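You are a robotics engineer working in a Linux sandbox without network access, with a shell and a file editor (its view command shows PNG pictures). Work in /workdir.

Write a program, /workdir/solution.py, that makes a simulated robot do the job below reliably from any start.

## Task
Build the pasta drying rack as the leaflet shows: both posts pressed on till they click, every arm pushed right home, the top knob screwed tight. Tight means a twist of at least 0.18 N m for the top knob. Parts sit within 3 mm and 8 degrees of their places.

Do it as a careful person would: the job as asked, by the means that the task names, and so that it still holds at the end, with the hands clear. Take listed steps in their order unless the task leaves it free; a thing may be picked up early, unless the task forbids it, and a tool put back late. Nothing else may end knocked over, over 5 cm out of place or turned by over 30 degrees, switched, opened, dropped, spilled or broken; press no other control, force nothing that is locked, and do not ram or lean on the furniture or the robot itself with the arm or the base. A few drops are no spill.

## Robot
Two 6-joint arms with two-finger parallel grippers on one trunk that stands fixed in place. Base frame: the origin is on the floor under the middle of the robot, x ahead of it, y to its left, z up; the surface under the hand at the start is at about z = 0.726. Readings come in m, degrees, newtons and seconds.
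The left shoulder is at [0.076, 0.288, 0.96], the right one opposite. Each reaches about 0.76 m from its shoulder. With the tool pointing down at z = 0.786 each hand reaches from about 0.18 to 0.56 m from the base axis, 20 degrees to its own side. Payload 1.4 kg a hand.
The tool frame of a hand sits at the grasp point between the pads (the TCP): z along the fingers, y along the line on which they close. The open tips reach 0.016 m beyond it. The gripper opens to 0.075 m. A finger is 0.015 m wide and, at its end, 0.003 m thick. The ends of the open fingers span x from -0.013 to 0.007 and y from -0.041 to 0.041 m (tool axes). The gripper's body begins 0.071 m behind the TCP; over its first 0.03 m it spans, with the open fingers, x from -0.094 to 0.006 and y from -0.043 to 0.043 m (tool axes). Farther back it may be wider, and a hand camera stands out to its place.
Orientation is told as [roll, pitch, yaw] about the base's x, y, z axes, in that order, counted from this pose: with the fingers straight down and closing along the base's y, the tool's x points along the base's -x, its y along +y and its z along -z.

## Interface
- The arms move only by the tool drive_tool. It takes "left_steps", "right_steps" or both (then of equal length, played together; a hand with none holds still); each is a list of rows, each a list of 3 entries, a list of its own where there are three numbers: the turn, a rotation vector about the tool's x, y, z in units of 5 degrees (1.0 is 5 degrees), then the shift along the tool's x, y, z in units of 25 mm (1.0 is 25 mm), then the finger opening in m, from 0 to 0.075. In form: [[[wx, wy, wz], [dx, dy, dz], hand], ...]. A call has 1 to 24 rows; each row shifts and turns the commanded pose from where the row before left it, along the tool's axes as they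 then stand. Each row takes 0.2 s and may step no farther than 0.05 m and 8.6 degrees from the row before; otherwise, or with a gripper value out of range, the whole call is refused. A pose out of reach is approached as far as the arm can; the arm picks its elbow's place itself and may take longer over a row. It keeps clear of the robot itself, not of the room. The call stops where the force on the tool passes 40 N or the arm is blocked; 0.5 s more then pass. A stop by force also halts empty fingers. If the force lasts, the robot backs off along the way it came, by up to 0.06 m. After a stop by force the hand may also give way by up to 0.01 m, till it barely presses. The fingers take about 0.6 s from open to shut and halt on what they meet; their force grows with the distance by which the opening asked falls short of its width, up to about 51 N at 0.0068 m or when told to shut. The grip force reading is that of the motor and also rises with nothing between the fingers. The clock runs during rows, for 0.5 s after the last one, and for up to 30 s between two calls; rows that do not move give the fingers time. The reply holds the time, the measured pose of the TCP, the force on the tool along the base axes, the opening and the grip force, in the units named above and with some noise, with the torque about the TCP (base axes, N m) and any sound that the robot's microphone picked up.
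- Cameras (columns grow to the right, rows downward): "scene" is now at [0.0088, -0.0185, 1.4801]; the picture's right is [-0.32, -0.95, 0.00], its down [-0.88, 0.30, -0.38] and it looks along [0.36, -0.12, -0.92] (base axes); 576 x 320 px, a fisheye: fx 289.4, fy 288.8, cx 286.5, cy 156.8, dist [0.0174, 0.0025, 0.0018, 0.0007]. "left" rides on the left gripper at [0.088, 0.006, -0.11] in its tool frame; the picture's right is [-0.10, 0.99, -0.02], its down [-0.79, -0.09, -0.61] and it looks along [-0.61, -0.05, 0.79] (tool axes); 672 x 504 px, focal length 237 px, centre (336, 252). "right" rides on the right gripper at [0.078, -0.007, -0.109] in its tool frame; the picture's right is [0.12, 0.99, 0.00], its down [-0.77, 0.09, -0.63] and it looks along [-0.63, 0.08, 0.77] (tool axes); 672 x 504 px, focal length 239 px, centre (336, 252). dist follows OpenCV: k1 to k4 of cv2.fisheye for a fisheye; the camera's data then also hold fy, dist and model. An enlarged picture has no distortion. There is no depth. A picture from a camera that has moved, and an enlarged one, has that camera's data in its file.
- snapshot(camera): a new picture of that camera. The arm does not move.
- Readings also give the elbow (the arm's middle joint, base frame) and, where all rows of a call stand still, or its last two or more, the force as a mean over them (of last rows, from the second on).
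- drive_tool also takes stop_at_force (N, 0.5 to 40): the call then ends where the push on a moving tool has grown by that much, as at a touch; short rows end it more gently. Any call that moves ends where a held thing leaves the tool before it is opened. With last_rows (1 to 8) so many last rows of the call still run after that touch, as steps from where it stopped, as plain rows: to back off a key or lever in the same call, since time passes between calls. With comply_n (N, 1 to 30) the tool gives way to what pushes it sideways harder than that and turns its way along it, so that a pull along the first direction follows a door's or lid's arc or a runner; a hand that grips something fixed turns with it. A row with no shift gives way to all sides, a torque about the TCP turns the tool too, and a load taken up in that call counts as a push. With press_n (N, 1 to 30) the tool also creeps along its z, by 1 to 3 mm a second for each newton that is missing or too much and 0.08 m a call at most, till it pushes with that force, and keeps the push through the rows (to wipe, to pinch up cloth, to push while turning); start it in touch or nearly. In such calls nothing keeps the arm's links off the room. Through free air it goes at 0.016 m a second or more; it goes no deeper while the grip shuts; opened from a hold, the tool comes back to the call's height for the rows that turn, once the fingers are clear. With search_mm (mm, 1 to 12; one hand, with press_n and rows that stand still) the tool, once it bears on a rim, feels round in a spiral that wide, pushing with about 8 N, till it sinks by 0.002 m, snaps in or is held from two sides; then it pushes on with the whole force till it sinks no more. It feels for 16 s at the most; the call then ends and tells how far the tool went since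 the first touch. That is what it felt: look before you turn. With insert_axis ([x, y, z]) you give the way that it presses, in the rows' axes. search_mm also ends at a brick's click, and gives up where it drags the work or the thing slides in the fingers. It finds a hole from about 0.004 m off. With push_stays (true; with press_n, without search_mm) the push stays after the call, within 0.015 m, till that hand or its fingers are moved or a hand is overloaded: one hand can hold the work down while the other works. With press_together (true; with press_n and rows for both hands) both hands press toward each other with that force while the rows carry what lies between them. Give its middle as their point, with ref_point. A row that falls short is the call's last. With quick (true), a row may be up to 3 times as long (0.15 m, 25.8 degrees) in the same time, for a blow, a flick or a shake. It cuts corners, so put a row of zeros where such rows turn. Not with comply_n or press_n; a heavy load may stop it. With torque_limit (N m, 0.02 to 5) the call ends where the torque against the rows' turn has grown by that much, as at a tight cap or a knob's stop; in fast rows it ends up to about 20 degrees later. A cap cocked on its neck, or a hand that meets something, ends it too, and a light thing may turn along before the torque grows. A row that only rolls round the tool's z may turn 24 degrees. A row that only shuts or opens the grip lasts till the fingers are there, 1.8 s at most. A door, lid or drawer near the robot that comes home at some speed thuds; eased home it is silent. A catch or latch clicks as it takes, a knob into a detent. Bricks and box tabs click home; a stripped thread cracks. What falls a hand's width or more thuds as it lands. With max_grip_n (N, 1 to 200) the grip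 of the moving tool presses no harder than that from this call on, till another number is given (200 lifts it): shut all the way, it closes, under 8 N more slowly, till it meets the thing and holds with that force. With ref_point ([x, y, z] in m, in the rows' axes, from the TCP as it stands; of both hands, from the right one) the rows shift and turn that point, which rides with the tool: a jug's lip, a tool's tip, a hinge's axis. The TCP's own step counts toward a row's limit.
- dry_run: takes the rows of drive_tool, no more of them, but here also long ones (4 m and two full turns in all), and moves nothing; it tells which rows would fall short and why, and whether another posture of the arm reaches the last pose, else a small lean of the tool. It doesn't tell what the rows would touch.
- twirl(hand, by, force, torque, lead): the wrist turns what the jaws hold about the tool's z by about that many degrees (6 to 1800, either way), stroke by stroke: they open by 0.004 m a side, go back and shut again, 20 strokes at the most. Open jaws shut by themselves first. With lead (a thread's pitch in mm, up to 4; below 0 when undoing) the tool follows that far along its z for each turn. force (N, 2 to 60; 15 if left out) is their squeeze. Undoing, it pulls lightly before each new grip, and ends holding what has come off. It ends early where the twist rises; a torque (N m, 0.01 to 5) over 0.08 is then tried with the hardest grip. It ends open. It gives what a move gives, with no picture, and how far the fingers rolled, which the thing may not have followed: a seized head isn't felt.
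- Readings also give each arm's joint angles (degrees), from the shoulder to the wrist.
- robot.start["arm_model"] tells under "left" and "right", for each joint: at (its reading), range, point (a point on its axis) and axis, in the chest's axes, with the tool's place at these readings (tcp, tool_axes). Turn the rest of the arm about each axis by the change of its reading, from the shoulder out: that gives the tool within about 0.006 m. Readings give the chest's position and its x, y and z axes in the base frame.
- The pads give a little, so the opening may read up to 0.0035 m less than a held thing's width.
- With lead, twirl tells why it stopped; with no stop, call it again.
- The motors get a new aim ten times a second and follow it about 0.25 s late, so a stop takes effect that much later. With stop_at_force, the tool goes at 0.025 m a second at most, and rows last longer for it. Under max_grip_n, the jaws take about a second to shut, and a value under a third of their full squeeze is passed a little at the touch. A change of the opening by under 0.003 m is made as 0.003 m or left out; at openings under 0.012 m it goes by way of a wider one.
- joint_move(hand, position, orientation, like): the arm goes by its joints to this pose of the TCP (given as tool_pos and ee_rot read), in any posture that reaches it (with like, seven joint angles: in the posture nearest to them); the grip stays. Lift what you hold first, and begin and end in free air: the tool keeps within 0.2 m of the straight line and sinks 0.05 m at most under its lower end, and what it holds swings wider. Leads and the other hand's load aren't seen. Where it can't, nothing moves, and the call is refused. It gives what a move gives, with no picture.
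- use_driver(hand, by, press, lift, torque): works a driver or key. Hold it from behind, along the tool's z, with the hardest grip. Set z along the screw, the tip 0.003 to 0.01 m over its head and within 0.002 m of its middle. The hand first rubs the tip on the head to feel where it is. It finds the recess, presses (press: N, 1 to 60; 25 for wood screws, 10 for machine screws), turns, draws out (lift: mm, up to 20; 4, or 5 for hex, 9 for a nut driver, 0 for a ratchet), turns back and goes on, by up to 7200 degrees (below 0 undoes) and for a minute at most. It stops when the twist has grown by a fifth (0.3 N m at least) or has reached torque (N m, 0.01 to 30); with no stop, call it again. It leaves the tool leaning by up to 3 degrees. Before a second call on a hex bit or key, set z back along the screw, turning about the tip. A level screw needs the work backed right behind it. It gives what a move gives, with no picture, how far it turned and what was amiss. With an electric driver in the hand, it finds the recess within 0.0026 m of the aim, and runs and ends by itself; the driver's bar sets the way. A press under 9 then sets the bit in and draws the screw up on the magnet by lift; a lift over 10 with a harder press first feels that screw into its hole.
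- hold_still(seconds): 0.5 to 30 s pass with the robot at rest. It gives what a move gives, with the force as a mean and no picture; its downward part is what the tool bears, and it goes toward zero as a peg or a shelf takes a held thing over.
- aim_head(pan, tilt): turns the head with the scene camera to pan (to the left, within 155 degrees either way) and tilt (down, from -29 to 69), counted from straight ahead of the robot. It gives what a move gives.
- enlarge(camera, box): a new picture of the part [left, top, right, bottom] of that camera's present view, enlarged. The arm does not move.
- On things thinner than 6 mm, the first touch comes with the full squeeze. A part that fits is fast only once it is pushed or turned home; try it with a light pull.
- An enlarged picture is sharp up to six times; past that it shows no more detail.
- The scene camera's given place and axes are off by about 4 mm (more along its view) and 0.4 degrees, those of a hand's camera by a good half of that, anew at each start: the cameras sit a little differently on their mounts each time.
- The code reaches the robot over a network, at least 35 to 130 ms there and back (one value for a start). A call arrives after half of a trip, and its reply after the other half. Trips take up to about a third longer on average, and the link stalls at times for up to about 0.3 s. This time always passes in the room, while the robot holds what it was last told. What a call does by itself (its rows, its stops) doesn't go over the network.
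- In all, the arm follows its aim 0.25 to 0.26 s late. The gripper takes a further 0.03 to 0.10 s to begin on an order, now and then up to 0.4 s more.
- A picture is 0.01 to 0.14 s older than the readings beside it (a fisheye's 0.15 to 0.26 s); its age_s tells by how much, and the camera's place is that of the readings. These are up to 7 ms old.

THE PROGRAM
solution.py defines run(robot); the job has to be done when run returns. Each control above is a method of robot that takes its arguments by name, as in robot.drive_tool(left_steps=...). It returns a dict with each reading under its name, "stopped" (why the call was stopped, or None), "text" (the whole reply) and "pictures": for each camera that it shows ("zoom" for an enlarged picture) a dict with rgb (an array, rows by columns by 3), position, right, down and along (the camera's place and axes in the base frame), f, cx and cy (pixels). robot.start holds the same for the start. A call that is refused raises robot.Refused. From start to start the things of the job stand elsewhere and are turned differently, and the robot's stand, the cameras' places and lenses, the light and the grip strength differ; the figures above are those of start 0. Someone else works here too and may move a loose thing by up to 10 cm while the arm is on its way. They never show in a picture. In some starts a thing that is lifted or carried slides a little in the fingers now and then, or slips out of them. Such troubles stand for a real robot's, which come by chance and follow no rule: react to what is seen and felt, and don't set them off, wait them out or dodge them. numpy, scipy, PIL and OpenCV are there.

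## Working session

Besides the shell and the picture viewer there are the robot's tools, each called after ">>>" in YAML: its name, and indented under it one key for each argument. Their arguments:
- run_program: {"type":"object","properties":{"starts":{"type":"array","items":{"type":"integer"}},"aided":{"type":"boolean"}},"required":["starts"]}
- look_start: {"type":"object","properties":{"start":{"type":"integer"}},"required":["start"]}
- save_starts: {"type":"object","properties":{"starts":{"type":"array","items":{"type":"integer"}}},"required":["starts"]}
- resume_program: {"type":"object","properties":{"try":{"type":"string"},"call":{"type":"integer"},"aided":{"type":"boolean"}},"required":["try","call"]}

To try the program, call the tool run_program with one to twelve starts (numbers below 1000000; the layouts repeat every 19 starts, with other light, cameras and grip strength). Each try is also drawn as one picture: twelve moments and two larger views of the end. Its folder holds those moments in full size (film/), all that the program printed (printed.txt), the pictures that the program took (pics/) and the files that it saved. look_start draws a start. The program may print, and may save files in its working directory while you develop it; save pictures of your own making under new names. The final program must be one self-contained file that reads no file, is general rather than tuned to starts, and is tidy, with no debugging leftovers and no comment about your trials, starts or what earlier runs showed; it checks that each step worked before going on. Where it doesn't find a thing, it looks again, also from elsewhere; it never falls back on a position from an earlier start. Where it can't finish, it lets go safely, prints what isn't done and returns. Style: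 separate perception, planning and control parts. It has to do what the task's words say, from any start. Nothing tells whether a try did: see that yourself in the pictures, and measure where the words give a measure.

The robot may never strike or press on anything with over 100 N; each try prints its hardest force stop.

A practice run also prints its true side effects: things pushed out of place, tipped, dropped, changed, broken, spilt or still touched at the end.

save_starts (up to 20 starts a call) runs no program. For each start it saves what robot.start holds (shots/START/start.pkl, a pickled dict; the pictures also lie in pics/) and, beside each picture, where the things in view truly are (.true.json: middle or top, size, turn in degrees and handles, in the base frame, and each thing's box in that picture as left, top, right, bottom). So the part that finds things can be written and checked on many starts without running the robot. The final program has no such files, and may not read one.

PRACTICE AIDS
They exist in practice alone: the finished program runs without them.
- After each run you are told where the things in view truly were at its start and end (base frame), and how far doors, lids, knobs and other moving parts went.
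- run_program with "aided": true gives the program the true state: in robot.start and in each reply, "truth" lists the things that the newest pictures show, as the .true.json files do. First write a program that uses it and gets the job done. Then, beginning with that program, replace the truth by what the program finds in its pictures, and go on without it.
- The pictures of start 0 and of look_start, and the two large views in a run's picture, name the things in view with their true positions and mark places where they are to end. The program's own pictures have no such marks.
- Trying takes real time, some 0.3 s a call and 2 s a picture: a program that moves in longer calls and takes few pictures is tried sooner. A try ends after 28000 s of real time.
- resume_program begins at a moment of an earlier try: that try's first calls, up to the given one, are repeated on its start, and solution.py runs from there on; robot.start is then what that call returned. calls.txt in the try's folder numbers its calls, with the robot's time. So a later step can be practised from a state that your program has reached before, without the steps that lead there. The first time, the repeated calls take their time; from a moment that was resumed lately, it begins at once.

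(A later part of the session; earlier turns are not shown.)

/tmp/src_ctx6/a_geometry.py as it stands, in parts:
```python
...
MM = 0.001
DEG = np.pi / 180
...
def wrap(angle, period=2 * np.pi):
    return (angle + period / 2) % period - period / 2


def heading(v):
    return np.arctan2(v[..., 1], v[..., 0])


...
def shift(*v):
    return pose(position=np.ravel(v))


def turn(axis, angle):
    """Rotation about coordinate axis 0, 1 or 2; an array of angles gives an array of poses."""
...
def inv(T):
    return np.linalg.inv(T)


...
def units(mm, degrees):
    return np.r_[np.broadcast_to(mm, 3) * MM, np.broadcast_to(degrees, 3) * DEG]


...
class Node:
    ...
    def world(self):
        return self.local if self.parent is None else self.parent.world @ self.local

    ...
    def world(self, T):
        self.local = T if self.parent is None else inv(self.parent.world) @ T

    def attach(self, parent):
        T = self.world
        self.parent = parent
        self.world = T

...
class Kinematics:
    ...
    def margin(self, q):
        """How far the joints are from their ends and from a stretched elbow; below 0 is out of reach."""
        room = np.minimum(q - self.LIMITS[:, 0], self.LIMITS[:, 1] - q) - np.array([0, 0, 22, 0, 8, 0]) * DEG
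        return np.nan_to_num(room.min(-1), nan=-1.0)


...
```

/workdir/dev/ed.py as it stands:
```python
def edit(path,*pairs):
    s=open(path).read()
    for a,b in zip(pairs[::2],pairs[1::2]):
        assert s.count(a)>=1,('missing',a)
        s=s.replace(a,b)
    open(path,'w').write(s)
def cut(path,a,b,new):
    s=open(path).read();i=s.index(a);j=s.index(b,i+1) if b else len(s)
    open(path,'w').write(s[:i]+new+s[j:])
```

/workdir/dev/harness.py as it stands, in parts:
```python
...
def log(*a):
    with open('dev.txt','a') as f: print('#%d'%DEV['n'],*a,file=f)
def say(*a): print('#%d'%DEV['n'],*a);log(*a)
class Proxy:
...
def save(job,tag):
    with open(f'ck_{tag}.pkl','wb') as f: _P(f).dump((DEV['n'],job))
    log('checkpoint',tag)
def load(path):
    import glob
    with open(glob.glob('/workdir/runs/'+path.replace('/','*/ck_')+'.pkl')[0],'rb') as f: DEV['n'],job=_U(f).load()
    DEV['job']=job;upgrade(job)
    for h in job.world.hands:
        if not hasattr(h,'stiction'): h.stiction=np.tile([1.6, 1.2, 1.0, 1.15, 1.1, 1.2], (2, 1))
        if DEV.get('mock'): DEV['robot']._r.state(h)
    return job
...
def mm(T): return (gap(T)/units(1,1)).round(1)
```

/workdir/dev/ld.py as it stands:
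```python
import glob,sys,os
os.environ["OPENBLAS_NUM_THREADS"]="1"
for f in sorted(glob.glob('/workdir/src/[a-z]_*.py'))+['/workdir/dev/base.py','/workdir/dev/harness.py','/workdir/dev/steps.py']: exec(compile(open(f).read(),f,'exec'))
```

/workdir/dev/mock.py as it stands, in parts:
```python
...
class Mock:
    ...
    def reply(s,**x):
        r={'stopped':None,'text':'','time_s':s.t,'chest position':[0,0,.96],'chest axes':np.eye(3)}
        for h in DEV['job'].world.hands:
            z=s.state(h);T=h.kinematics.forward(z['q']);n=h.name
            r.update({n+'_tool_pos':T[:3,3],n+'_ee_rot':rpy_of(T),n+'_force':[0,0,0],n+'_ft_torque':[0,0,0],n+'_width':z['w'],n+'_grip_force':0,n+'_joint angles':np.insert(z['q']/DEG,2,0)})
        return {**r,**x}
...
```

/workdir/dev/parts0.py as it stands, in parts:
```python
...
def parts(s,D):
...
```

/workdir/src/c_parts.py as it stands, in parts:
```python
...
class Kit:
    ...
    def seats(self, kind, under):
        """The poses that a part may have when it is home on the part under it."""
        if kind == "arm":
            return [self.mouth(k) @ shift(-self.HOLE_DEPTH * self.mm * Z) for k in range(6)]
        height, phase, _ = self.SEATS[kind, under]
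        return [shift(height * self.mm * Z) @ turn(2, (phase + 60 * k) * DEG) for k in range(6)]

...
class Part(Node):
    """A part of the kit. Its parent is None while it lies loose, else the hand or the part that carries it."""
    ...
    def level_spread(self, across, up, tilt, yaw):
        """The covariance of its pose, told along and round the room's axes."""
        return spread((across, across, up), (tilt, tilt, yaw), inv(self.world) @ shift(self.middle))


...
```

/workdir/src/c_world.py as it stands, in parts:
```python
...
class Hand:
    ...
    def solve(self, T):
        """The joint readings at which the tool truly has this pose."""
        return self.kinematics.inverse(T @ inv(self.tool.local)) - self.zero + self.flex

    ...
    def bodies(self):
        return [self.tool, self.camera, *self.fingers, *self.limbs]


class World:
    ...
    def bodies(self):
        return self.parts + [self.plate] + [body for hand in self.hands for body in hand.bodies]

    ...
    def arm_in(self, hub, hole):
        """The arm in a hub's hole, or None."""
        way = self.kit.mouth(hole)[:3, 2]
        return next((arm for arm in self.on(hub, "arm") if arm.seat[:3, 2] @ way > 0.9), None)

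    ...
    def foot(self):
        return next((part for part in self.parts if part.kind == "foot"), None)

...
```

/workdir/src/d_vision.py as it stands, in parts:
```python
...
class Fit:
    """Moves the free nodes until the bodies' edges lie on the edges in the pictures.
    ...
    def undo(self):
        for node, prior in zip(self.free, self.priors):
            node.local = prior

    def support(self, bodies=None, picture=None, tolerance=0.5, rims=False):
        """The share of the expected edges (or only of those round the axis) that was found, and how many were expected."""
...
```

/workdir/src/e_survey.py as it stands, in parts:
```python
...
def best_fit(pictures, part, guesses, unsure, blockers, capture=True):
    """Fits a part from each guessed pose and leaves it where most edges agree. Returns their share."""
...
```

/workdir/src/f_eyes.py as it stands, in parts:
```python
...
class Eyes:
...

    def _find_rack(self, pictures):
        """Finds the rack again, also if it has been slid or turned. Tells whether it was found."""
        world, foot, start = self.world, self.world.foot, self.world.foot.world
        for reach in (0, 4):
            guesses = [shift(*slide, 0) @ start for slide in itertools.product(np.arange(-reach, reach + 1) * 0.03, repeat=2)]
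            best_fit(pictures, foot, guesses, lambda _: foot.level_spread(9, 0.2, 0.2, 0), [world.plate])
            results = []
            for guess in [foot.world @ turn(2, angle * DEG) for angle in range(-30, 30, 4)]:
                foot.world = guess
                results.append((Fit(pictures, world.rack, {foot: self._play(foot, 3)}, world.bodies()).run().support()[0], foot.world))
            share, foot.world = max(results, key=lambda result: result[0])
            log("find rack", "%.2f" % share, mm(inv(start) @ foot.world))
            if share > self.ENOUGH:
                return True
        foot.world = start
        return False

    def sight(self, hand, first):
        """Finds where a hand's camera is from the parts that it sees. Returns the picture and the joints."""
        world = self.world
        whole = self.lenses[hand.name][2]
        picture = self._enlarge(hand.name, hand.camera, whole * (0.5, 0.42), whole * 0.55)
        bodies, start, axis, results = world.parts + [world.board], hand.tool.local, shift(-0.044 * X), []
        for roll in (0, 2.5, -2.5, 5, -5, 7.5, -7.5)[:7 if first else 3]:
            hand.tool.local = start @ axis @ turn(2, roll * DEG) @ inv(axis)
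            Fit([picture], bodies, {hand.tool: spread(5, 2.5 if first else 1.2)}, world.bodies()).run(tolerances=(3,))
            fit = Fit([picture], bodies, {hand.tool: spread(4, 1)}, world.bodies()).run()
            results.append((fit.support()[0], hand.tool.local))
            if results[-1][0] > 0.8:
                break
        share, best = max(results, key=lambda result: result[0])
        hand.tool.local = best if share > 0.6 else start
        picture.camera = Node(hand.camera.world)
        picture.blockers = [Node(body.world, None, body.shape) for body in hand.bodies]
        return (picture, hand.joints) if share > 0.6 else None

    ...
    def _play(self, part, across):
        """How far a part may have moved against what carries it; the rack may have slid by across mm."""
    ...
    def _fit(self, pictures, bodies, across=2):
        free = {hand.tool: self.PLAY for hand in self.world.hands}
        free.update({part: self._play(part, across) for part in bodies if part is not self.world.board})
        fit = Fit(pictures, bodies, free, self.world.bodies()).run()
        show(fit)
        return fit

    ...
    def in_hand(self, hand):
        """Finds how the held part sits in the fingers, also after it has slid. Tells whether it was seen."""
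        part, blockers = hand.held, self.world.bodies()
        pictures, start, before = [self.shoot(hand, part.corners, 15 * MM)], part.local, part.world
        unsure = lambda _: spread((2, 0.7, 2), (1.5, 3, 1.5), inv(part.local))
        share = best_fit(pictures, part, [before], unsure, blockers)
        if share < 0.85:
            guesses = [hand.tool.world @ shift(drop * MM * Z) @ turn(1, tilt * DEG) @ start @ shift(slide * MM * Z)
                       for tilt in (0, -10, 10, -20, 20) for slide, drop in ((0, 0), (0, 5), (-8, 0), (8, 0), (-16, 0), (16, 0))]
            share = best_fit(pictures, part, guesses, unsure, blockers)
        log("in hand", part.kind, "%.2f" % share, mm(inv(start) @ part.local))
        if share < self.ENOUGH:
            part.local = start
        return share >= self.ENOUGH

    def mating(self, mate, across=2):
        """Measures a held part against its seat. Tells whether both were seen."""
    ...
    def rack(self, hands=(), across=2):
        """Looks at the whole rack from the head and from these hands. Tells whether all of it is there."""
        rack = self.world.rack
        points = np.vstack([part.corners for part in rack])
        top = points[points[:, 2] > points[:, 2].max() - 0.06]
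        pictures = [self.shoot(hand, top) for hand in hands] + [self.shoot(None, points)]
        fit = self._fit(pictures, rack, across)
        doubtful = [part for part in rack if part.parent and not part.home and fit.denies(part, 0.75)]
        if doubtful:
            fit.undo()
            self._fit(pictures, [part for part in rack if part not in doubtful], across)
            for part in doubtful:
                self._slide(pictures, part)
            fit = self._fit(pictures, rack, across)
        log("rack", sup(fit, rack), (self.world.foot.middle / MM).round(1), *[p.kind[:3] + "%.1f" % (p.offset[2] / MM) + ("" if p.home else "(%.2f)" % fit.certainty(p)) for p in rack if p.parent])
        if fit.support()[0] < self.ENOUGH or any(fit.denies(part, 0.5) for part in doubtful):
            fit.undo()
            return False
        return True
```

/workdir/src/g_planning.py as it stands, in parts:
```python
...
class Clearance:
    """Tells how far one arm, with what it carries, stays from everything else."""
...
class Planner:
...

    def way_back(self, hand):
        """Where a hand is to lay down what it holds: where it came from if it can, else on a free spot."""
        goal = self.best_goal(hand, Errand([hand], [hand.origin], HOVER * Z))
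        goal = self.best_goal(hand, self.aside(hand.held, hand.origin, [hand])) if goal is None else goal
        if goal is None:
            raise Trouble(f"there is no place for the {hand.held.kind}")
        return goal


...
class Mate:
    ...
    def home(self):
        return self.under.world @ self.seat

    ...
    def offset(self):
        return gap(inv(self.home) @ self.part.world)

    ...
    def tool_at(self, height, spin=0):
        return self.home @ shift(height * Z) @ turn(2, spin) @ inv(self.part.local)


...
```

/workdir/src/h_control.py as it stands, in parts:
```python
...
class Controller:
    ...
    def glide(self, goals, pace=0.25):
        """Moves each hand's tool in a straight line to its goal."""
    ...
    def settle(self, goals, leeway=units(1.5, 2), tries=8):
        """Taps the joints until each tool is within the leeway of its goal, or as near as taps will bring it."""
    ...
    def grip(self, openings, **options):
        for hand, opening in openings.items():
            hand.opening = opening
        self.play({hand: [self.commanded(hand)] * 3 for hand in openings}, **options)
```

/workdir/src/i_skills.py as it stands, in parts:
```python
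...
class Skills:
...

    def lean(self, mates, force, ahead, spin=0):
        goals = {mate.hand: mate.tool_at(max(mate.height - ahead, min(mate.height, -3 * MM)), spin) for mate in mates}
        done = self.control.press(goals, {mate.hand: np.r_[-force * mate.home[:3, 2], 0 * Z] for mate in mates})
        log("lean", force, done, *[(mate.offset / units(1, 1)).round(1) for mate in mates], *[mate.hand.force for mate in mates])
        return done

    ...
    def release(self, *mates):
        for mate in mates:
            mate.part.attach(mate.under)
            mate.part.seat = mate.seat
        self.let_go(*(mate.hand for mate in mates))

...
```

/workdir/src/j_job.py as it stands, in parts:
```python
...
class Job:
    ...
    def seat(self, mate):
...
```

View /workdir/view/a.png

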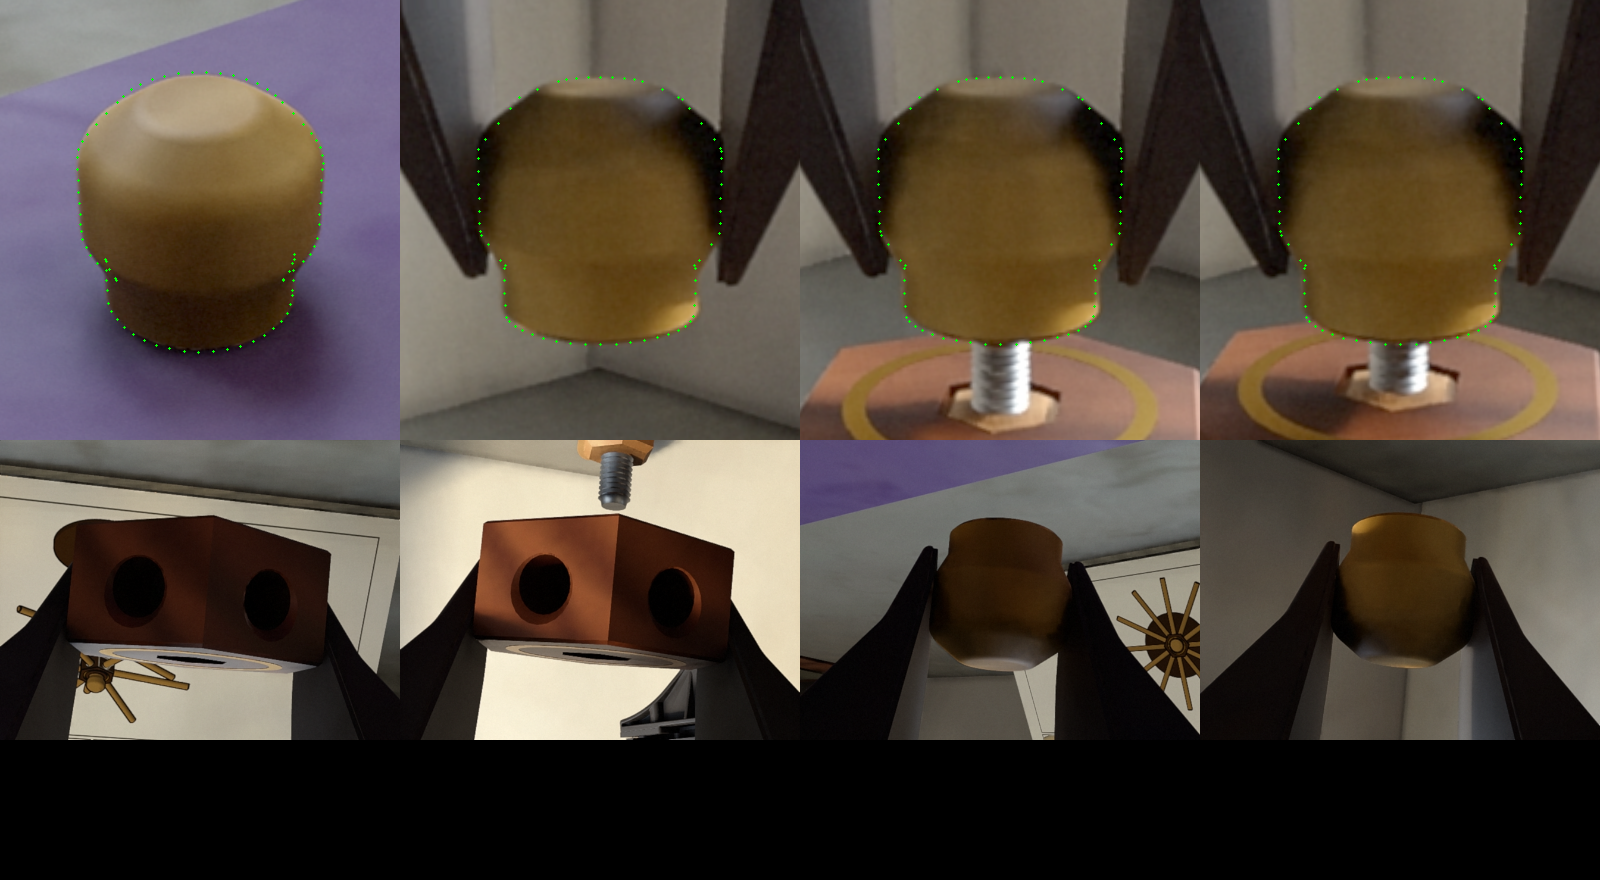

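```bash
cd /workdir && cat > /tmp/k.py <<'E'
exec(open('/workdir/dev/ld.py').read())
job=load('040/knob');w=job.world;kit=w.kit
knob=w.hands[1].held;stub=w.hands[1].mate.under
for hub in [p for p in w.rack if p.kind=='hub']:
    for k in range(6):
        if not w.arm_in(hub,k):
            a=Part('arm',kit,hub.world@kit.seats('arm','hub')[k]);a.attach(hub);a.seat=a.local;w.parts.append(a)
K=shift(knob.world[:3,3]);print(K[:3,3],'now az',heading(w.hands[1].tool.world[:3,2])/DEG)
knob.attach(stub);w.hands[1].held=None
for h in w.hands[1:]:
  for dx in (-0.05,0,0.05):
    print('dx',dx)
    for tilt in (110,120,130,140,150,160,170,200,220):
        az=np.arange(-180,180,5)*DEG
        T=shift(dx*X)@K@shift(16*kit.mm*Z)@turn(2,az)@turn(1,tilt*DEG)@shift(-4*MM*Z)
        q=h.solve(T);m=h.kinematics.margin(q);c=Clearance(w,h,0.04,[knob])(q)
        print(tilt,''.join('.' if a<0 else 'x' if b<0.004 else str(min(9,int(a/DEG/3))) for a,b in zip(m,c)))
print('    '+''.join('|' if a%90==0 else ' ' for a in range(-180,180,5)))
for az in range(-60,200,20):
    q=h.solve(K@shift(16*kit.mm*Z)@turn(2,az*DEG)@turn(1,145*DEG));print(az,(q/DEG).round())
E
python /tmp/k.py
```

```text
[0.348 0.004 0.986] now az 30.144424617821684
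dx -0.05
110 ................................2223467765544433444567886543xx..........
120 ...............................03667799999887777788999999877xx..........
130 ...............................14699999999999999999999999998530.........
140 ..............................023579999999999999999999999986531.........
150 ..............................0134567899999999999999999987653210........
160 ..............................0122344566677788888777766554332110........
170 .............................00001111222222233333222222211110000........
200 0....................13443210....................................0123442
220 1...................02576420......................................124664
dx 0
110 ...............................22xxxx89877665xxxx67899875xxxx...........
120 ..............................04xxxxx9999999xxxxx9999999xxxxx...........
130 ..............................1369999999999999999999999999852...........
140 ..............................13578999999999999999999999976420..........
150 ..............................0234578999999999999999998765421...........
160 ...............................012334455666677776665554332100...........
170 ....................................000000000000000000..................
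200 ....................134320........................................123310
220 ....................246531.......................................0x46530
dx 0.05
110 ..............................223xxxx9999xxxxx8899999xxxx431............
120 ..............................366xxxx9999xxxxx999999xxxxx761............
130 ..............................258999999999999999999999999741............
140 ..............................135799999999999999999999986420............
150 ...............................1245678999999999999998764320.............
160 .................................01123344455555444332210................
170 ........................................................................
200 ...................02210..........................................0121..
220 ...................135520........................................035420.
    |                 |                 |                 |                 
-60 [ 55.  nan  nan  nan 123. 118.]
-40 [ 55.  38.  50.  95. 127.  95.]
-20 [ 55.  26.  68.  74. 125.  70.]
0 [ 54.  18.  81.  57. 119.  46.]
20 [ 51.  13.  88.  47. 109.  25.]
40 [48. 11. 92. 42. 96.  5.]
60 [ 45.  11.  91.  43.  82. -14.]
80 [ 42.  15.  85.  50.  70. -34.]
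100 [ 40.  21.  75.  63.  61. -56.]
120 [ 39.  31.  60.  82.  57. -80.]
140 [  39.   45.   38.  104.   57. -105.]
160 [  40.   nan   nan   nan   62. -126.]
180 [  42.   nan   nan   nan   69. -145.]
```

```bash
cd /workdir && cat > /tmp/e.py <<'E'
exec(open('/workdir/dev/ed.py').read())
cut('src/f_eyes.py','        if share < 0.85:\n            guesses = [hand.tool','        log("in hand"','''        if share < 0.85:
            near = part.local
            guesses = [hand.tool.world @ shift(drop * MM * Z) @ turn(1, tilt * DEG) @ start @ shift(slide * MM * Z)
                       for tilt in (0, -10, 10, -20, 20) for slide, drop in ((0, 0), (0, 5), (-8, 0), (8, 0), (-16, 0), (16, 0))]
            rival = best_fit(pictures, part, guesses, unsure, blockers)
            log("rival %.2f %.2f" % (share, rival), mm(inv(start) @ part.local))
            share, part.local = (rival, part.local) if rival > share + 0.1 else (share, near)
''')
edit('src/g_planning.py','''    def way_back(self''','''    def sweep(self, mate):
        """How far a held knob can be turned in one stroke: the first and the last spin about its axis."""
        spins = mate.offset[5] + np.arange(-30, 31) * 5 * DEG
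        joints = mate.hand.solve(mate.tool_at(mate.height, spins))
        room = Clearance(self.world, mate.hand, mate.hand.width + 16 * MM, load=np.zeros((0, 4)))(joints)
        bad = np.flatnonzero((mate.hand.kinematics.margin(joints) < 10 * DEG) | (joints[:, 2] < 58 * DEG) | (room < 3 * MM))
        return spins[min(bad[bad > 30], default=61) - 1], spins[max(bad[bad < 30], default=-1) + 1]

    def way_back(self''')
E
python /tmp/e.py; cat > dev/t2.py <<'E'
def run(robot):
    Proxy(robot);job=load('040/knob');w=job.world;c=job.control;s=job.skills
    h=w.hands[1];mate=h.mate;knob=mate.part
    first,last=job.planner.sweep(mate);log('sweep',first/DEG,last/DEG)
    mate.seat=mate.seat@turn(2,(first+last)/2);half=(first-last)/2
    s.lean([mate],2,0,half)
    for k in range(10):
        s.lean([mate],3,0.5*MM,-half)
        s.lean([mate],0,0,-half)
        height=mate.height
        c.grip({h:h.width+14*MM})
        c.glide({h:mate.tool_at(height,half)},0.6)
        G=inv(knob.local);knob.attach(mate.under);knob.seat=mate.seat;knob.local=mate.seat@shift(height*Z)@turn(2,half)
        log('back',mm(inv(knob.world)@h.tool.world@inv(G)))
        job.eyes.rack([h],2);log('yaw',heading(w.foot.world[:3,0])/DEG,'knob',(knob.offset/units(1,1)).round(1))
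        knob.local=mate.seat@shift(knob.offset[2]*Z)@turn(2,half)
        c.settle({h:knob.world@G},units((1.5,1,1.5),2),4)
        c.grip({h:0},max_grip_n=20)
        knob.attach(h.tool);log('grip',h.width,mm(G@knob.local))
        save(job,'s%d'%k)
        if h.width<0.02: break
E
python dev/mock.py dev/t2.py; grep -v " tap " /tmp/mock/dev.txt | head -12; dev/mk dev/t2.py
```

```text
#453 sweep 84.80765242681933 -50.192347573180676
#455 lean 2 True [ 1.   1.1 10.2 -0.1  0.2 67.6] [0 0 0]
#458 lean 3 True [ -0.6  -0.   10.3   0.2  -0.2 -67.5] [0 0 0]
#459 lean 0 True [ -0.6  -0.   10.8   0.2  -0.2 -67.5] [0 0 0]
#462 back [ 0.4 -0.2  0.1  0.   0.   0.1]
#464 rack 0.00(0)/0.00(0) [346.6   3.9 750. ] lon-0.0 arm1.0(0.00) arm-3.6(0.00) hub-0.1 hub1.0 kno10.8(0.00) sho0.9
#464 yaw 22.40208507411323 knob [ 0.   0.  10.8  0.   0.  67.5]
#465 grip 0.01 [-0.4  0.2 -0.1 -0.  -0.  -0.1]
#465 checkpoint s0
```

>>> resume_program:
  try: "040_start0"
  call: 453

```text
start 0: the program ran to its end; ended at 853 s after 100 calls; force stops 0; side effects: rack knob is still touched; picture: runs/041_start0/film.png
truly, at the start (base frame, m): rack foot middle [0.36, -0.001, 0.751], turned -114.0 degrees; six-sided hub middle [0.606, -0.023, 0.743], turned -156.0 degrees; drying arm middle [0.446, 0.141, 0.749], turned 167.0 degrees; drying arm middle [0.455, 0.178, 0.749], turned 167.0 degrees; drying arm middle [0.464, 0.216, 0.749], turned 167.0 degrees; drying arm middle [0.473, 0.254, 0.749], turned 167.0 degrees; drying arm middle [0.482, 0.292, 0.749], turned 167.0 degrees; drying arm middle [0.491, 0.329, 0.749], turned 167.0 degrees; six-sided hub middle [0.503, -0.329, 0.747], turned -67.0 degrees; drying arm middle [0.377, -0.147, 0.749], turned 167.0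 degrees; drying arm middle [0.368, -0.185, 0.749], turned 167.0 degrees; drying arm middle [0.359, -0.222, 0.749], turned 167.0 degrees; drying arm middle [0.35, -0.26, 0.749], turned 167.0 degrees; drying arm middle [0.341, -0.298, 0.749], turned 167.0 degrees; drying arm middle [0.332, -0.336, 0.749], turned 167.0 degrees; long post middle [0.524, -0.03, 0.748], turned 167.0 degrees
truly, at the end (base frame, m): rack foot middle [0.339, 0.015, 0.751], turned -111.0 degrees; six-sided hub middle [0.34, 0.015, 0.965], turned -83.0 degrees; drying arm middle [0.368, 0.09, 0.909], turned 68.0 degrees; drying arm middle [0.455, 0.178, 0.749], turned 167.0 degrees; drying arm middle [0.464, 0.216, 0.749], turned 167.0 degrees; drying arm middle [0.473, 0.254, 0.749], turned 167.0 degrees; drying arm middle [0.482, 0.292, 0.749], turned 167.0 degrees; drying arm middle [0.491, 0.329, 0.749], turned 167.0 degrees; six-sided hub middle [0.339, 0.015, 0.904], turned 10.0 degrees; drying arm middle [0.31, -0.06, 0.91], turned -111.0 degrees; drying arm middle [0.368, -0.185, 0.749], turned 167.0 degrees; drying arm middle [0.359, -0.222, 0.749], turned 167.0 degrees; drying arm middle [0.35, -0.26, 0.749], turned 167.0 degrees; drying arm middle [0.341, -0.298, 0.749], turned 167.0 degrees; drying arm middle [0.332, -0.336, 0.749], turned 167.0 degrees; long post middle [0.339, 0.015, 0.84], turned -112.0 degrees
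```

```bash
cd /workdir; dev/lg 041 | head -90
```

```text
#453 sweep 84.80765242681933 -50.192347573180676
#455 lean 2 True [-1.9 -1.7 8.8 -0. 0.8 67.3] [-6.8 -3.17 -1.39]
#457 lean 3 True [1.3 1.7 5.3 0.8 0.5 -67.1] [-2.38 -7.18 -1.28]
#458 lean 0 True [-0.2 1.3 5.8 0.6 0.1 -67.4] [2.7 6.5 3.97]
#461 back [2.3 -1.3 0.3 -0.3 -0.3 -0.3]
#463 rack 0.94(473)/0.93(1020) [340.9 5.8 750. ] lon0.1 arm0.8(1.00) arm0.5(1.00) hub0.0 hub0.9 kno5.1(0.82) sho1.0
#463 yaw 20.30482239251932 knob [-0.1 -0. 5.1 -0.1 0. 67.5]
#467 grip 0.0284 [0.2 0.3 1.1 -0.1 0.4 0. ]
#467 checkpoint s0
#470 lean 3 True [-1.2 -0.4 6. 0.5 -0.1 -67.7] [-2.39 -7.76 0.06]
#471 lean 0 True [-1. -0.3 5.8 0.4 -0. -67.7] [-0.73 -5.19 -0.15]
#474 back [-0.1 -0.8 -0.9 0.1 -0.1 -0.4]
#476 rack 0.95(442)/0.93(1018) [340.5 6.6 750. ] lon0.1 arm0.9(1.00) arm0.6(0.99) hub0.0 hub0.9 kno4.7(0.83) sho1.0
#476 yaw 19.993333767840866 knob [-0.1 0. 4.7 -0. 0. 67.5]
#477 grip 0.0287 [-0.1 -0.7 -0.5 -0.2 0. -0.5]
#477 checkpoint s1
#480 lean 3 True [0.7 1.2 5.8 0.6 -0.3 -67.5] [-2.52 -7.49 -0.18]
#481 lean 0 True [0.6 1.1 5.5 0.6 -0.3 -67.5] [-2.75 -6.2 -2.61]
#484 back [-0.7 -0.1 -0.4 0.1 0. -0.4]
#486 rack 0.94(483)/0.93(1032) [336.7 9.6 750.1] lon0.2 arm1.0(1.00) arm0.9(1.00) hub0.0 hub0.9 kno4.3(0.80) sho1.0
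#486 yaw 18.48433674999928 knob [-0.1 0.1 4.3 -0.1 0.1 -0. ]
#489 grip 0.0288 [-0.5 0.9 -0.2 -0.5 0.2 -0.4]
#489 checkpoint s2
#491 lean 3 True [0.7 0.2 5.2 0.5 -0.3 -67. ] [-2.03 -7.05 0.45]
#492 lean 0 True [0.8 -0.1 5.2 0.5 -0.1 -67.4] [-2.6 -8.27 -3.34]
#495 back [0.5 -0.5 -0.3 0. -0.2 -0.4]
#497 rack 0.93(485)/0.92(1018) [335.4 12.5 750.1] lon0.2 arm1.0(1.00) arm0.8(0.99) hub0.0 hub1.0 kno4.0(0.80) sho1.0
#497 yaw 17.48260039668528 knob [-0. 0.1 4. -0. 0. 67.5]
#502 grip 0.0287 [-0.6 0.6 -0.2 -1.2 -0.2 -0.4]
#502 checkpoint s3
#505 lean 3 True [-0.6 -0.4 4.8 0.3 -0.1 -67.7] [-2.23 -7.93 0.2 ]
#506 lean 0 True [-0.3 -0.5 5.2 0.3 -0.1 -67.6] [-0.79 -4.44 -2.41]
#509 back [0.7 -1.2 -0.2 0.1 -0. -0.5]
#511 rack 0.94(454)/0.93(1001) [335.5 13.5 750.1] lon0.2 arm0.8(0.99) arm0.6(0.99) hub0.1 hub1.0 kno3.6(0.84) sho1.0
#511 yaw 17.17634369605599 knob [-0. 0.1 3.6 -0. 0. 67.5]
#514 grip 0.0287 [-0.7 0.5 -0.4 -0.5 -0.3 0. ]
#514 checkpoint s4
#516 lean 3 True [-1.1 -0.3 4. 0.3 -0.2 -67. ] [-1.78 -7.33 -0.06]
#517 lean 0 True [-0.9 -0.2 4. 0.1 -0.2 -67.2] [-0.54 -4.86 0.25]
#520 back [0.3 -0.7 0.8 -0. 0. -0.4]
#522 rack 0.94(457)/0.93(997) [335.7 14.1 750.1] lon0.2 arm0.8(0.99) arm0.3(0.99) hub0.1 hub1.1 kno3.1(0.81) sho1.0
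#522 yaw 16.81071241670667 knob [0. 0. 3.1 -0. 0. 67.5]
#525 grip 0.0288 [-0.5 0.7 -1.4 -0.1 0.1 -0.2]
#525 checkpoint s5
#528 lean 3 True [0.6 -0.7 4.1 0.6 -0.9 -67.2] [-2.45 -7.81 -0.17]
#529 lean 0 True [0.9 -1. 4.1 0.5 -1. -67.3] [-0.29 -2.41 0.05]
#532 back [-1.4 0.3 0.1 0.1 0.1 -0.4]
#534 rack 0.94(478)/0.93(1004) [335.3 16.6 750.2] lon0.3 arm0.6(0.99) arm2.1(0.97) hub0.2 hub1.1 kno2.7(0.83) sho1.0
#534 yaw 15.991922040882042 knob [-0.1 0.1 2.7 -0. -0. 67.5]
#538 grip 0.0288 [0.2 -0.3 0.6 0.1 0.8 -0.4]
#538 checkpoint s6
#538 lean 3 False [0. 0. 2.7 -0. -0. 67.5] [0.98 0.84 0.5 ]
#538 lean 0 False [0. 0. 2.7 -0. -0. 67.5] [0.98 0.84 0.5 ]
#540 back [0.1 0. -0.2 -0. 0. 0.1]
#542 rack 0.94(459)/0.93(997) [335.2 16.5 750.2] lon0.3 arm0.6(0.99) arm2.5(0.98) hub0.2 hub1.2 kno2.7(0.86) sho1.0
#542 yaw 15.944483841205459 knob [-0. 0.1 2.7 -0. -0. 67.5]
#543 grip 0.0288 [0.4 -0.3 0.1 0. 0. -0.1]
#543 checkpoint s7
#543 lean 3 False [0. 0. 2.7 0. 0. 67.5] [-1.35 -0.82 -0.28]
#543 lean 0 False [0. 0. 2.7 0. 0. 67.5] [-1.35 -0.82 -0.28]
#545 back [-0.1 0. 0. -0. -0. -0. ]
#547 rack 0.94(454)/0.93(997) [335.2 16.5 750.3] lon0.3 arm0.5(0.99) arm2.5(0.98) hub0.2 hub1.2 kno2.7(0.87) sho0.9
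#547 yaw 15.948041475940064 knob [-0. 0. 2.7 -0. 0. 67.5]
#548 grip 0.0288 [-0.5 0.1 -0.1 0. 0.1 -0. ]
#548 checkpoint s8
#548 lean 3 False [0. 0. 2.7 -0. -0. 67.5] [-0.4 -0.06 -0.09]
#548 lean 0 False [0. 0. 2.7 -0. -0. 67.5] [-0.4 -0.06 -0.09]
#550 back [0.1 -0. -0. 0. -0. 0. ]
#552 rack 0.94(457)/0.93(998) [335.3 16.5 750.3] lon0.4 arm0.6(0.99) arm2.5(0.97) hub0.2 hub1.3 kno2.7(0.86) sho0.9
#552 yaw 15.98457240102898 knob [-0. 0. 2.7 -0. 0. 67.5]
#553 grip 0.0288 [0.4 -0.2 0.1 -0. -0. 0.1]
#553 checkpoint s9
```

```bash
cd /workdir && cat > /tmp/e.py <<'E'
exec(open('/workdir/dev/ed.py').read())
edit('src/i_skills.py','def lean(self, mates, force, ahead, spin=0):','def lean(self, mates, force, ahead, spin=0, twist=0):',
'np.r_[-force * mate.home[:3, 2], 0 * Z] for mate','-np.kron((force, twist), mate.home[:3, 2]) for mate')
cut('src/f_eyes.py','    def _find_rack(','    def sight(','''    def _find_rack(self, pictures):
        """Finds the rack again, also if it has been slid. Tells whether it was found."""
        foot, start = self.world.foot, self.world.foot.world
        for reach in (0, 4):
            guesses = [shift(*slide, 0) @ start for slide in itertools.product(np.arange(-reach, reach + 1) * 0.03, repeat=2)]
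            best_fit(pictures, foot, guesses, lambda _: foot.level_spread(9, 0.2, 0.2, 0), [self.world.plate])
            if self._find_turn(pictures) > self.ENOUGH:
                return True
        foot.world = start
        return False

    def _find_turn(self, pictures):
        """Finds how the rack is turned, from pictures of the head. Returns the share of edges that agree."""
        world, foot, results = self.world, self.world.foot, []
        for guess in [foot.world @ turn(2, angle * DEG) for angle in range(-28, 32, 4)]:
            foot.world = guess
            results.append((Fit(pictures, world.rack, {foot: self._play(foot, 3)}, world.bodies()).run().support()[0], foot.world))
        share, foot.world = max(results, key=lambda result: result[0])
        log("find turn", np.round([r[0] for r in results], 2))
        return share

''')
edit('src/f_eyes.py','''        fit = self._fit(pictures, rack, across)
        doubtful''','''        fit = self._fit(pictures, rack, across)
        if fit.support()[0] < 0.75:
            fit.undo()
            self._find_turn(pictures[-1:])
            fit = self._fit(pictures, rack, across)
        doubtful''')
E
python /tmp/e.py; cat > dev/t2.py <<'E'
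def run(robot):
    Proxy(robot);job=load('041/s6');w=job.world;c=job.control;s=job.skills
    h=w.hands[1];mate=h.mate;knob=mate.part
    for p in w.rack: p.home=True
    G=inv(knob.local)
    def regrip(mid=False):
        height=mate.height
        first,last=job.planner.sweep(mate)
        mate.seat=mate.seat@turn(2,(first+last)/2);half=min(45*DEG,(first-last)/2) if not mid else 15*DEG
        c.grip({h:h.width+14*MM})
        c.glide({h:mate.tool_at(height,half)},0.6)
        knob.attach(mate.under);knob.seat=mate.seat;knob.local=mate.seat@shift(height*Z)@turn(2,half)
        y=heading(w.foot.world[:3,0])
        job.eyes.rack([h],2);y=wrap(heading(w.foot.world[:3,0])-y);log('turned',y/DEG,'knob',(knob.offset/units(1,1)).round(2))
        mate.seat=knob.seat=mate.seat@turn(2,-y)
        knob.local=mate.seat@shift(knob.offset[2]*Z)@turn(2,half)
        c.settle({h:knob.world@G},units((1.5,1,1.5),2),4)
        c.grip({h:0},max_grip_n=200 if mid else 20)
        knob.attach(h.tool);return half,y
    half=30*DEG
    for k in range(14):
        s.lean([mate],3,0.5*MM,-half);log('torque',job.link.reply['right_ft_torque'])
        s.lean([mate],0,0,-half)
        half,y=regrip()
        if abs(y)>8*DEG: break
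    regrip(True);save(job,'seated')
    for f in (6,12,18): s.lean([mate],f,0,mate.offset[5])
    for t in (0.1,0.2,0.3,0.4,0.5,0.6,0.7,0.8,1.0,1.2):
        for i in range(8):
            a=mate.offset[5];s.lean([mate],18,0,a-0.3*DEG,t)
            if a-mate.offset[5]<0.15*DEG: break
        y=heading(w.foot.world[:3,0]);a=mate.offset[5];job.eyes.mating(mate,3)
        say('twist',t,i,'%.1f'%(a/DEG),'%.1f'%(mate.offset[5]/DEG),'rack %.1f'%(heading(w.foot.world[:3,0])/DEG),job.link.reply['right_ft_torque'])
    for f in (12,6,0): s.lean([mate],f,0,mate.offset[5])
    s.release(mate)
E
python dev/mock.py dev/t2.py | tail -3;  dev/mk dev/t2.py
```

```text
#635 twist 0.8 7 -3.2 -3.2 rack -40.0 [0, 0, 0]
#645 twist 1.0 7 -5.3 -5.3 rack -40.0 [0, 0, 0]
#655 twist 1.2 7 -7.5 -7.5 rack -40.0 [0, 0, 0]
```

>>> resume_program:
  try: "041_start0"
  call: 538

```text
start 0: the program crashed; ended at 1137 s after 199 calls; force stops 0; side effects: rack hub0 is still touched; picture: runs/042_start0/film.png
truly, at the start (base frame, m): rack foot middle [0.36, -0.001, 0.751], turned -114.0 degrees; six-sided hub middle [0.606, -0.023, 0.743], turned -156.0 degrees; drying arm middle [0.446, 0.141, 0.749], turned 167.0 degrees; drying arm middle [0.455, 0.178, 0.749], turned 167.0 degrees; drying arm middle [0.464, 0.216, 0.749], turned 167.0 degrees; drying arm middle [0.473, 0.254, 0.749], turned 167.0 degrees; drying arm middle [0.482, 0.292, 0.749], turned 167.0 degrees; drying arm middle [0.491, 0.329, 0.749], turned 167.0 degrees; six-sided hub middle [0.503, -0.329, 0.747], turned -67.0 degrees; drying arm middle [0.377, -0.147, 0.749], turned 167.0 degrees; drying arm middle [0.368, -0.185, 0.749], turned 167.0 degrees; drying arm middle [0.359, -0.222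, 0.749], turned 167.0 degrees; drying arm middle [0.35, -0.26, 0.749], turned 167.0 degrees; drying arm middle [0.341, -0.298, 0.749], turned 167.0 degrees; drying arm middle [0.332, -0.336, 0.749], turned 167.0 degrees; long post middle [0.524, -0.03, 0.748], turned 167.0 degrees
truly, at the end (base frame, m): rack foot middle [0.343, 0.008, 0.751], turned -118.0 degrees; six-sided hub middle [0.343, 0.008, 0.965], turned -90.0 degrees; drying arm middle [0.381, 0.079, 0.909], turned 61.0 degrees; drying arm middle [0.455, 0.178, 0.749], turned 167.0 degrees; drying arm middle [0.464, 0.216, 0.749], turned 167.0 degrees; drying arm middle [0.473, 0.254, 0.749], turned 167.0 degrees; drying arm middle [0.482, 0.292, 0.749], turned 167.0 degrees; drying arm middle [0.491, 0.329, 0.749], turned 167.0 degrees; six-sided hub middle [0.343, 0.008, 0.904], turned 2.0 degrees; drying arm middle [0.304, -0.063, 0.91], turned -119.0 degrees; drying arm middle [0.368, -0.185, 0.749], turned 167.0 degrees; drying arm middle [0.359, -0.222, 0.749], turned 167.0 degrees; drying arm middle [0.35, -0.26, 0.749], turned 167.0 degrees; drying arm middle [0.341, -0.298, 0.749], turned 167.0 degrees; drying arm middle [0.332, -0.336, 0.749], turned 167.0 degrees; long post middle [0.343, 0.008, 0.84], turned -119.0 degrees
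#681 twist 0.1 1 15.2 14.8 rack 13.6 [-0.01, 0.01, 0.11]
#685 twist 0.2 1 14.6 14.7 rack 13.6 [-0.22, -0.17, 0.11]
#688 twist 0.3 0 14.5 14.4 rack 13.6 [-0.29, -0.28, 0.08]
#698 twist 0.4 7 7.1 7.2 rack 13.5 [-0.18, -0.05, 0.13]
#708 twist 0.5 7 -4.8 -4.8 rack 13.4 [-0.34, -0.07, 0.15]
#718 twist 0.6 7 -19.9 -19.9 rack 13.3 [-0.27, 0.06, 0.06]
#728 twist 0.7 7 -37.6 -37.5 rack 13.4 [-0.25, 0.13, 0.08]
#731 twist 0.8 1 -40.3 -40.3 rack 13.3 [-0.35, 0.23, 0.11]
#734 twist 1.0 1 -43.6 -43.6 rack 13.4 [-0.36, 0.18, 0.11]
#736 twist 1.2 0 -43.6 -43.6 rack 13.4 [-0.36, 0.18, 0.11]
Traceback (most recent call last):
  File "solution.py", line 2499, in run
    s.release(mate)
    ~~~~~~~~~^^^^^^
  File "solution.py", line 2129, in release
    self.let_go(*(mate.hand for mate in mates))
    ~~~~~~~~~~~^^^^^^^^^^^^^^^^^^^^^^^^^^^^^^^^
  File "solution.py", line 1999, in let_go
    self.control.glide({hand: self.planner.retreat(hand) for hand in hands})
    ~~~~~~~~~~~~~~~~~~^^^^^^^^^^^^^^^^^^^^^^^^^^^^^^^^^^^^^^^^^^^^^^^^^^^^^^
  File "solution.py", line 1868, in glide
    raise Trouble(f"the {hand.name} hand can't reach along its line")
<run_path>.Trouble: the right hand can't reach along its line
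```

```bash
cd /workdir; dev/lg 042 "lean 0\| rack 0" | head -150
```

```text
#540 lean 3 True [1.3 -1.8 3.2 -0.3 -0.6 -29.8] [-1.21 -6.27 0.07]
#540 torque [0.09, 0.04, 0.13]
#545 turned -0.1695863212698194 knob [0.02 0.01 2.45 0.01 0. 22.5 ]
#550 lean 3 True [1.7 -0.6 2.8 -0. -0.5 -22. ] [-1.33 -6.13 0.02]
#550 torque [-0.08, 0.08, 0.09]
#555 turned -0.30326088690420866 knob [0.02 0.01 2.35 0.01 0.01 22.5 ]
#559 lean 3 True [1. -0.1 3. 0.1 0.1 -22.4] [-1.48 -6.98 -0.4 ]
#559 torque [0.06, 0.0, 0.1]
#565 turned -0.05869226350344901 knob [0.17 0.15 2.13 -0.09 0.14 -0. ]
#569 lean 3 True [-0. -1.7 3.1 -0.4 -0.7 -44.8] [-1.17 -5.78 -0.05]
#569 torque [-0.05, 0.09, 0.1]
#575 turned -0.17720372188660083 knob [0.01 0.04 1.91 -0. 0.02 45. ]
#582 lean 3 True [0.9 -2.4 2.4 -0.2 -0.8 -44.5] [-0.57 -5.55 -0.16]
#582 torque [0.04, 0.03, 0.09]
#587 turned -0.23705932836658186 knob [-0.01 0.05 1.67 -0.01 0.01 45. ]
#593 lean 3 True [0.5 -2. 2.4 -0.5 -0.6 -44.9] [-1.42 -6.03 0.17]
#593 torque [-0.01, 0.05, 0.11]
#598 turned 0.043018242272236336 knob [0.04 -0.02 1.62 0.04 0.02 25. ]
#602 lean 3 True [0.6 -1.9 2.6 -0.2 -0.7 -24.7] [-0.78 -6.55 0.06]
#602 torque [-0.07, 0.14, 0.07]
#607 turned -0.6390681699289606 knob [0.06 -0.1 1.21 0.04 0.06 0.01]
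#611 lean 3 True [1.2 -0.6 2.3 0.2 -0.6 -24.7] [-1.01 -6.35 -0.3 ]
#611 torque [-0.1, 0.07, 0.11]
#616 turned -0.361321072487752 knob [0.01 -0.05 2.41 0.02 -0. -0. ]
#620 lean 3 True [0.3 -0.2 2.2 0. -0. -0. ] [0.78 1.11 2.03]
#620 torque [-0.05, -0.04, -0.02]
#625 turned 0.013683680792750211 knob [-0. -0.06 2.38 0.03 -0.01 0. ]
#628 lean 3 True [0.1 0.6 2.3 0. -0. 0.1] [0.44 1.09 2.08]
#628 torque [-0.09, -0.04, 0.0]
#633 turned -0.009029247100272352 knob [0.21 -0.1 2.31 0.04 0.06 0. ]
#635 lean 3 True [-0.4 0.9 2.8 0.1 -0.1 0.1] [0.27 0.1 1.46]
#635 torque [-0.08, -0.04, 0.0]
#640 turned 0.030809914243818556 knob [0.18 -0.11 2.28 0.03 0.09 0. ]
#643 lean 3 True [-0.1 0.6 2.3 0.1 -0. 0.1] [0.39 -0.02 1.22]
#643 torque [-0.11, -0.13, 0.0]
#648 turned -0.0942471338794636 knob [0.17 0.09 1.21 -0.1 0.12 0. ]
#651 lean 3 True [1.3 0.5 2. 0.2 -0.3 -21.9] [-1.86 -6.69 -0.16]
#651 torque [-0.05, 0.15, 0.09]
#656 turned -0.1523952627463553 knob [0.27 0.15 1.97 -0.01 0.09 25. ]
#660 lean 3 True [1.4 -0.8 2.5 0.2 -0.1 -24.7] [-1.54 -6.74 -0.26]
#660 torque [-0.09, 0.14, 0.09]
#665 turned -0.21694370024151402 knob [0.06 0.05 1.94 -0.01 0.02 25. ]
#672 turned -0.018340405101473667 knob [0.09 -0.18 1.77 0.15 -0.01 15. ]
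#674 checkpoint seated
#675 lean 6 True [0.6 0.3 2.2 -0. -0.1 15.1] [-0.44 -0.14 3.73]
#676 lean 12 True [-0. 0.7 2.1 0.2 0. 15.3] [-0.7 -0.99 9.22]
#677 lean 18 True [0.5 1.4 2.3 0.1 -0.1 15.5] [-0.13 -0.51 16.09]
#678 lean 18 True [0.3 0.7 2.2 0.1 0. 15.3] [-1.12 -1.59 15.63]
#679 lean 18 True [0.2 0.7 2.1 0.1 -0. 15.2] [-0.1 -0.36 16.88]
#681 look 0.97(490)/0.93(632) 0.71(56)/0.00(0) [0. 0. 2. -0.7 0.3 14.8] doubt 0.72 [338.4 12.2 750.1]
#681 twist 0.1 1 15.2 14.8 rack 13.6 [-0.01, 0.01, 0.11]
#682 lean 18 True [0.2 -0.5 2. -0.5 0.2 14.6] [-1.43 0.9 17.52]
#683 lean 18 True [0.1 -0.3 2. -0.5 0.2 14.6] [-0.1 1.13 18.12]
#685 look 0.96(489)/0.94(634) 0.70(57)/0.00(0) [0.2 -0.2 1.9 -0.8 0.3 14.7] doubt 0.71 [338.5 12.1 750.1]
#685 twist 0.2 1 14.6 14.7 rack 13.6 [-0.22, -0.17, 0.11]
#686 lean 18 True [-0.2 -0.4 2.1 -0.7 0.2 14.5] [-1.47 0.6 16.34]
#688 look 0.96(484)/0.93(636) 0.70(56)/0.00(0) [0.4 -0.3 1.8 -0.8 0.1 14.4] doubt 0.72 [338.5 12.1 750.1]
#688 twist 0.3 0 14.5 14.4 rack 13.6 [-0.29, -0.28, 0.08]
#689 lean 18 True [0.2 -0.1 1.7 -0.3 -0.1 13.6] [-1.44 0.3 14.77]
#690 lean 18 True [0.2 0.1 1.7 -0.1 0. 13.1] [-0.83 -0.62 15.43]
#691 lean 18 True [0.1 -0.3 1.7 0. -0.1 12.3] [-1.11 -0.56 15.54]
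#692 lean 18 True [0.1 -0.2 1.8 -0.1 -0.2 11.4] [-0.83 -0.52 15.98]
#693 lean 18 True [0.1 -0.4 1.6 -0. -0.2 10.6] [-1.39 -0.55 16.11]
#694 lean 18 True [0.2 -0.2 1.7 -0.2 -0.3 9.5] [-0.34 -0.61 16.32]
#695 lean 18 True [0.2 -0.5 1.7 -0. -0.2 8.5] [-0.87 -0.87 15.71]
#696 lean 18 True [0.3 -0.2 1.6 0. -0.1 7.1] [-0.85 -1.48 16.09]
#698 look 0.98(492)/0.95(568) 0.72(58)/0.00(0) [0.6 -0.4 1.7 -0.2 -0. 7.2] doubt 0.71 [338.7 11.5 750.1]
#698 twist 0.4 7 7.1 7.2 rack 13.5 [-0.18, -0.05, 0.13]
#699 lean 18 True [0.2 -0.9 1.7 0.1 -0.3 6. ] [-0.48 -0.46 16.17]
#700 lean 18 True [0.3 -0.4 1.6 0. -0.3 4.4] [-0.39 -1.09 15.68]
#701 lean 18 True [0.4 -0.9 1.6 0.1 -0.2 2.7] [-0.93 -1.6 15.86]
#702 lean 18 True [0.5 -0.2 1.7 0. -0.3 1.3] [-0.09 -1.33 15.73]
#703 lean 18 True [0.5 -1.1 1.7 0.1 -0.3 -0.3] [-0.82 -1.02 15.81]
#704 lean 18 True [0.2 -0.2 1.5 0.1 -0.2 -1.8] [-0.72 -1.86 16.37]
#705 lean 18 True [0.1 -0.9 1.5 -0.1 -0.4 -3.2] [-0.08 -1.23 16.27]
#706 lean 18 True [0.1 -0.9 1.4 0.1 -0.4 -4.8] [-1.26 -1.76 16.09]
#708 look 0.95(495)/0.95(433) 0.82(59)/0.00(0) [0.5 -0.8 1.5 -0.2 -0.3 -4.8] doubt 0.69 [339.1 10.7 750.1]
#708 twist 0.5 7 -4.8 -4.8 rack 13.4 [-0.34, -0.07, 0.15]
#709 lean 18 True [0.4 -0.9 1.5 0.2 -0.4 -6.3] [-0.5 -0.98 16.2 ]
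#710 lean 18 True [0.4 -0.6 1.4 0.1 -0.9 -8.2] [-0.47 -1.05 15.97]
#711 lean 18 True [0.4 -1. 1.4 0.2 -0.8 -10.2] [-0.71 -2.09 15.42]
#712 lean 18 True [0.3 -0.4 1.5 0.2 -0.8 -12. ] [-0.35 -1.72 15.54]
#713 lean 18 True [0.2 -0.7 1.4 0.2 -0.8 -14. ] [-0.23 -2.21 15.69]
#714 lean 18 True [0.3 -1.1 1.4 0.4 -0.5 -16.1] [-1.49 -2.25 15.15]
#715 lean 18 True [0.3 -0.2 1.5 0.3 -0.6 -18. ] [-0.86 -2.6 15.99]
#716 lean 18 True [0.1 -1.1 1.3 0.4 -0.5 -19.9] [-1.19 -2.65 15.76]
#718 look 0.95(467)/0.93(559) 0.81(60)/0.00(0) [0.5 -1.3 1.3 0.2 -0.5 -19.9] doubt 0.68 [339.4 10.4 750.1]
#718 twist 0.6 7 -19.9 -19.9 rack 13.3 [-0.27, 0.06, 0.06]
#719 lean 18 True [0.3 -0.9 1.3 0.2 -0.8 -21.9] [-0.4 -2.29 15.47]
#720 lean 18 True [0.3 -1.1 1.2 0.4 -1. -23.7] [-0.6 -2.01 16.4 ]
#721 lean 18 True [0.1 -1.1 1.5 0.4 -0.8 -26. ] [-1.18 -2.84 15.91]
#722 lean 18 True [0.5 -0.9 1.5 0.5 -0.8 -28.5] [-1.07 -3.19 15.54]
#723 lean 18 True [0.1 -1.1 1.5 0.6 -0.9 -30.7] [-0.75 -3. 15.81]
#724 lean 18 True [0.2 -1. 1.4 0.7 -1.1 -32.7] [-1.01 -3.17 16.08]
#725 lean 18 True [0.4 -0.9 1.6 0.7 -1. -35.2] [-1.31 -4.05 15.39]
#726 lean 18 True [0.5 -1.1 1.7 0.8 -1. -37.6] [-1.51 -4.45 14.77]
#728 look 0.95(464)/0.95(589) 0.83(61)/0.00(0) [0.1 -1.6 1. 0.6 -0.7 -37.5] doubt 0.70 [339.4 10. 750.2]
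#728 twist 0.7 7 -37.6 -37.5 rack 13.4 [-0.25, 0.13, 0.08]
#729 lean 18 True [0.2 -1.6 1. 0.8 -1.1 -40.3] [-0.94 -3.35 15.47]
#729 lean 18 False [0.2 -1.6 1. 0.8 -1.1 -40.3] [-0.94 -3.35 15.47]
#731 look 0.96(466)/0.94(590) 0.80(62)/0.00(0) [-0.1 -1.7 1. 0.7 -0.7 -40.3] doubt 0.70 [339.4 9.9 750.2]
#731 twist 0.8 1 -40.3 -40.3 rack 13.3 [-0.35, 0.23, 0.11]
#732 lean 18 True [0.5 -2.7 0.4 1.3 -2.1 -43.6] [-1.35 -3.24 16.05]
#732 lean 18 False [0.5 -2.7 0.4 1.3 -2.1 -43.6] [-1.35 -3.24 16.05]
#734 look 0.95(467)/0.94(598) 0.91(64)/0.00(0) [-0.1 -2.3 0.5 1.3 -1.6 -43.6] doubt 0.67 [339.5 9.8 750.2]
#734 twist 1.0 1 -43.6 -43.6 rack 13.4 [-0.36, 0.18, 0.11]
#734 lean 18 False [-0.1 -2.3 0.5 1.3 -1.6 -43.6] [-1.35 -3.24 16.05]
#736 look 0.96(459)/0.94(596) 0.90(64)/0.00(0) [-0.2 -2.6 0.3 1.4 -1.4 -43.6] doubt 0.67 [339.5 9.8 750.2]
#736 twist 1.2 0 -43.6 -43.6 rack 13.4 [-0.36, 0.18, 0.11]
#736 lean 12 False [-0.2 -2.6 0.3 1.4 -1.4 -43.6] [-1.35 -3.24 16.05]
#736 lean 6 False [-0.2 -2.6 0.3 1.4 -1.4 -43.6] [-1.35 -3.24 16.05]
```

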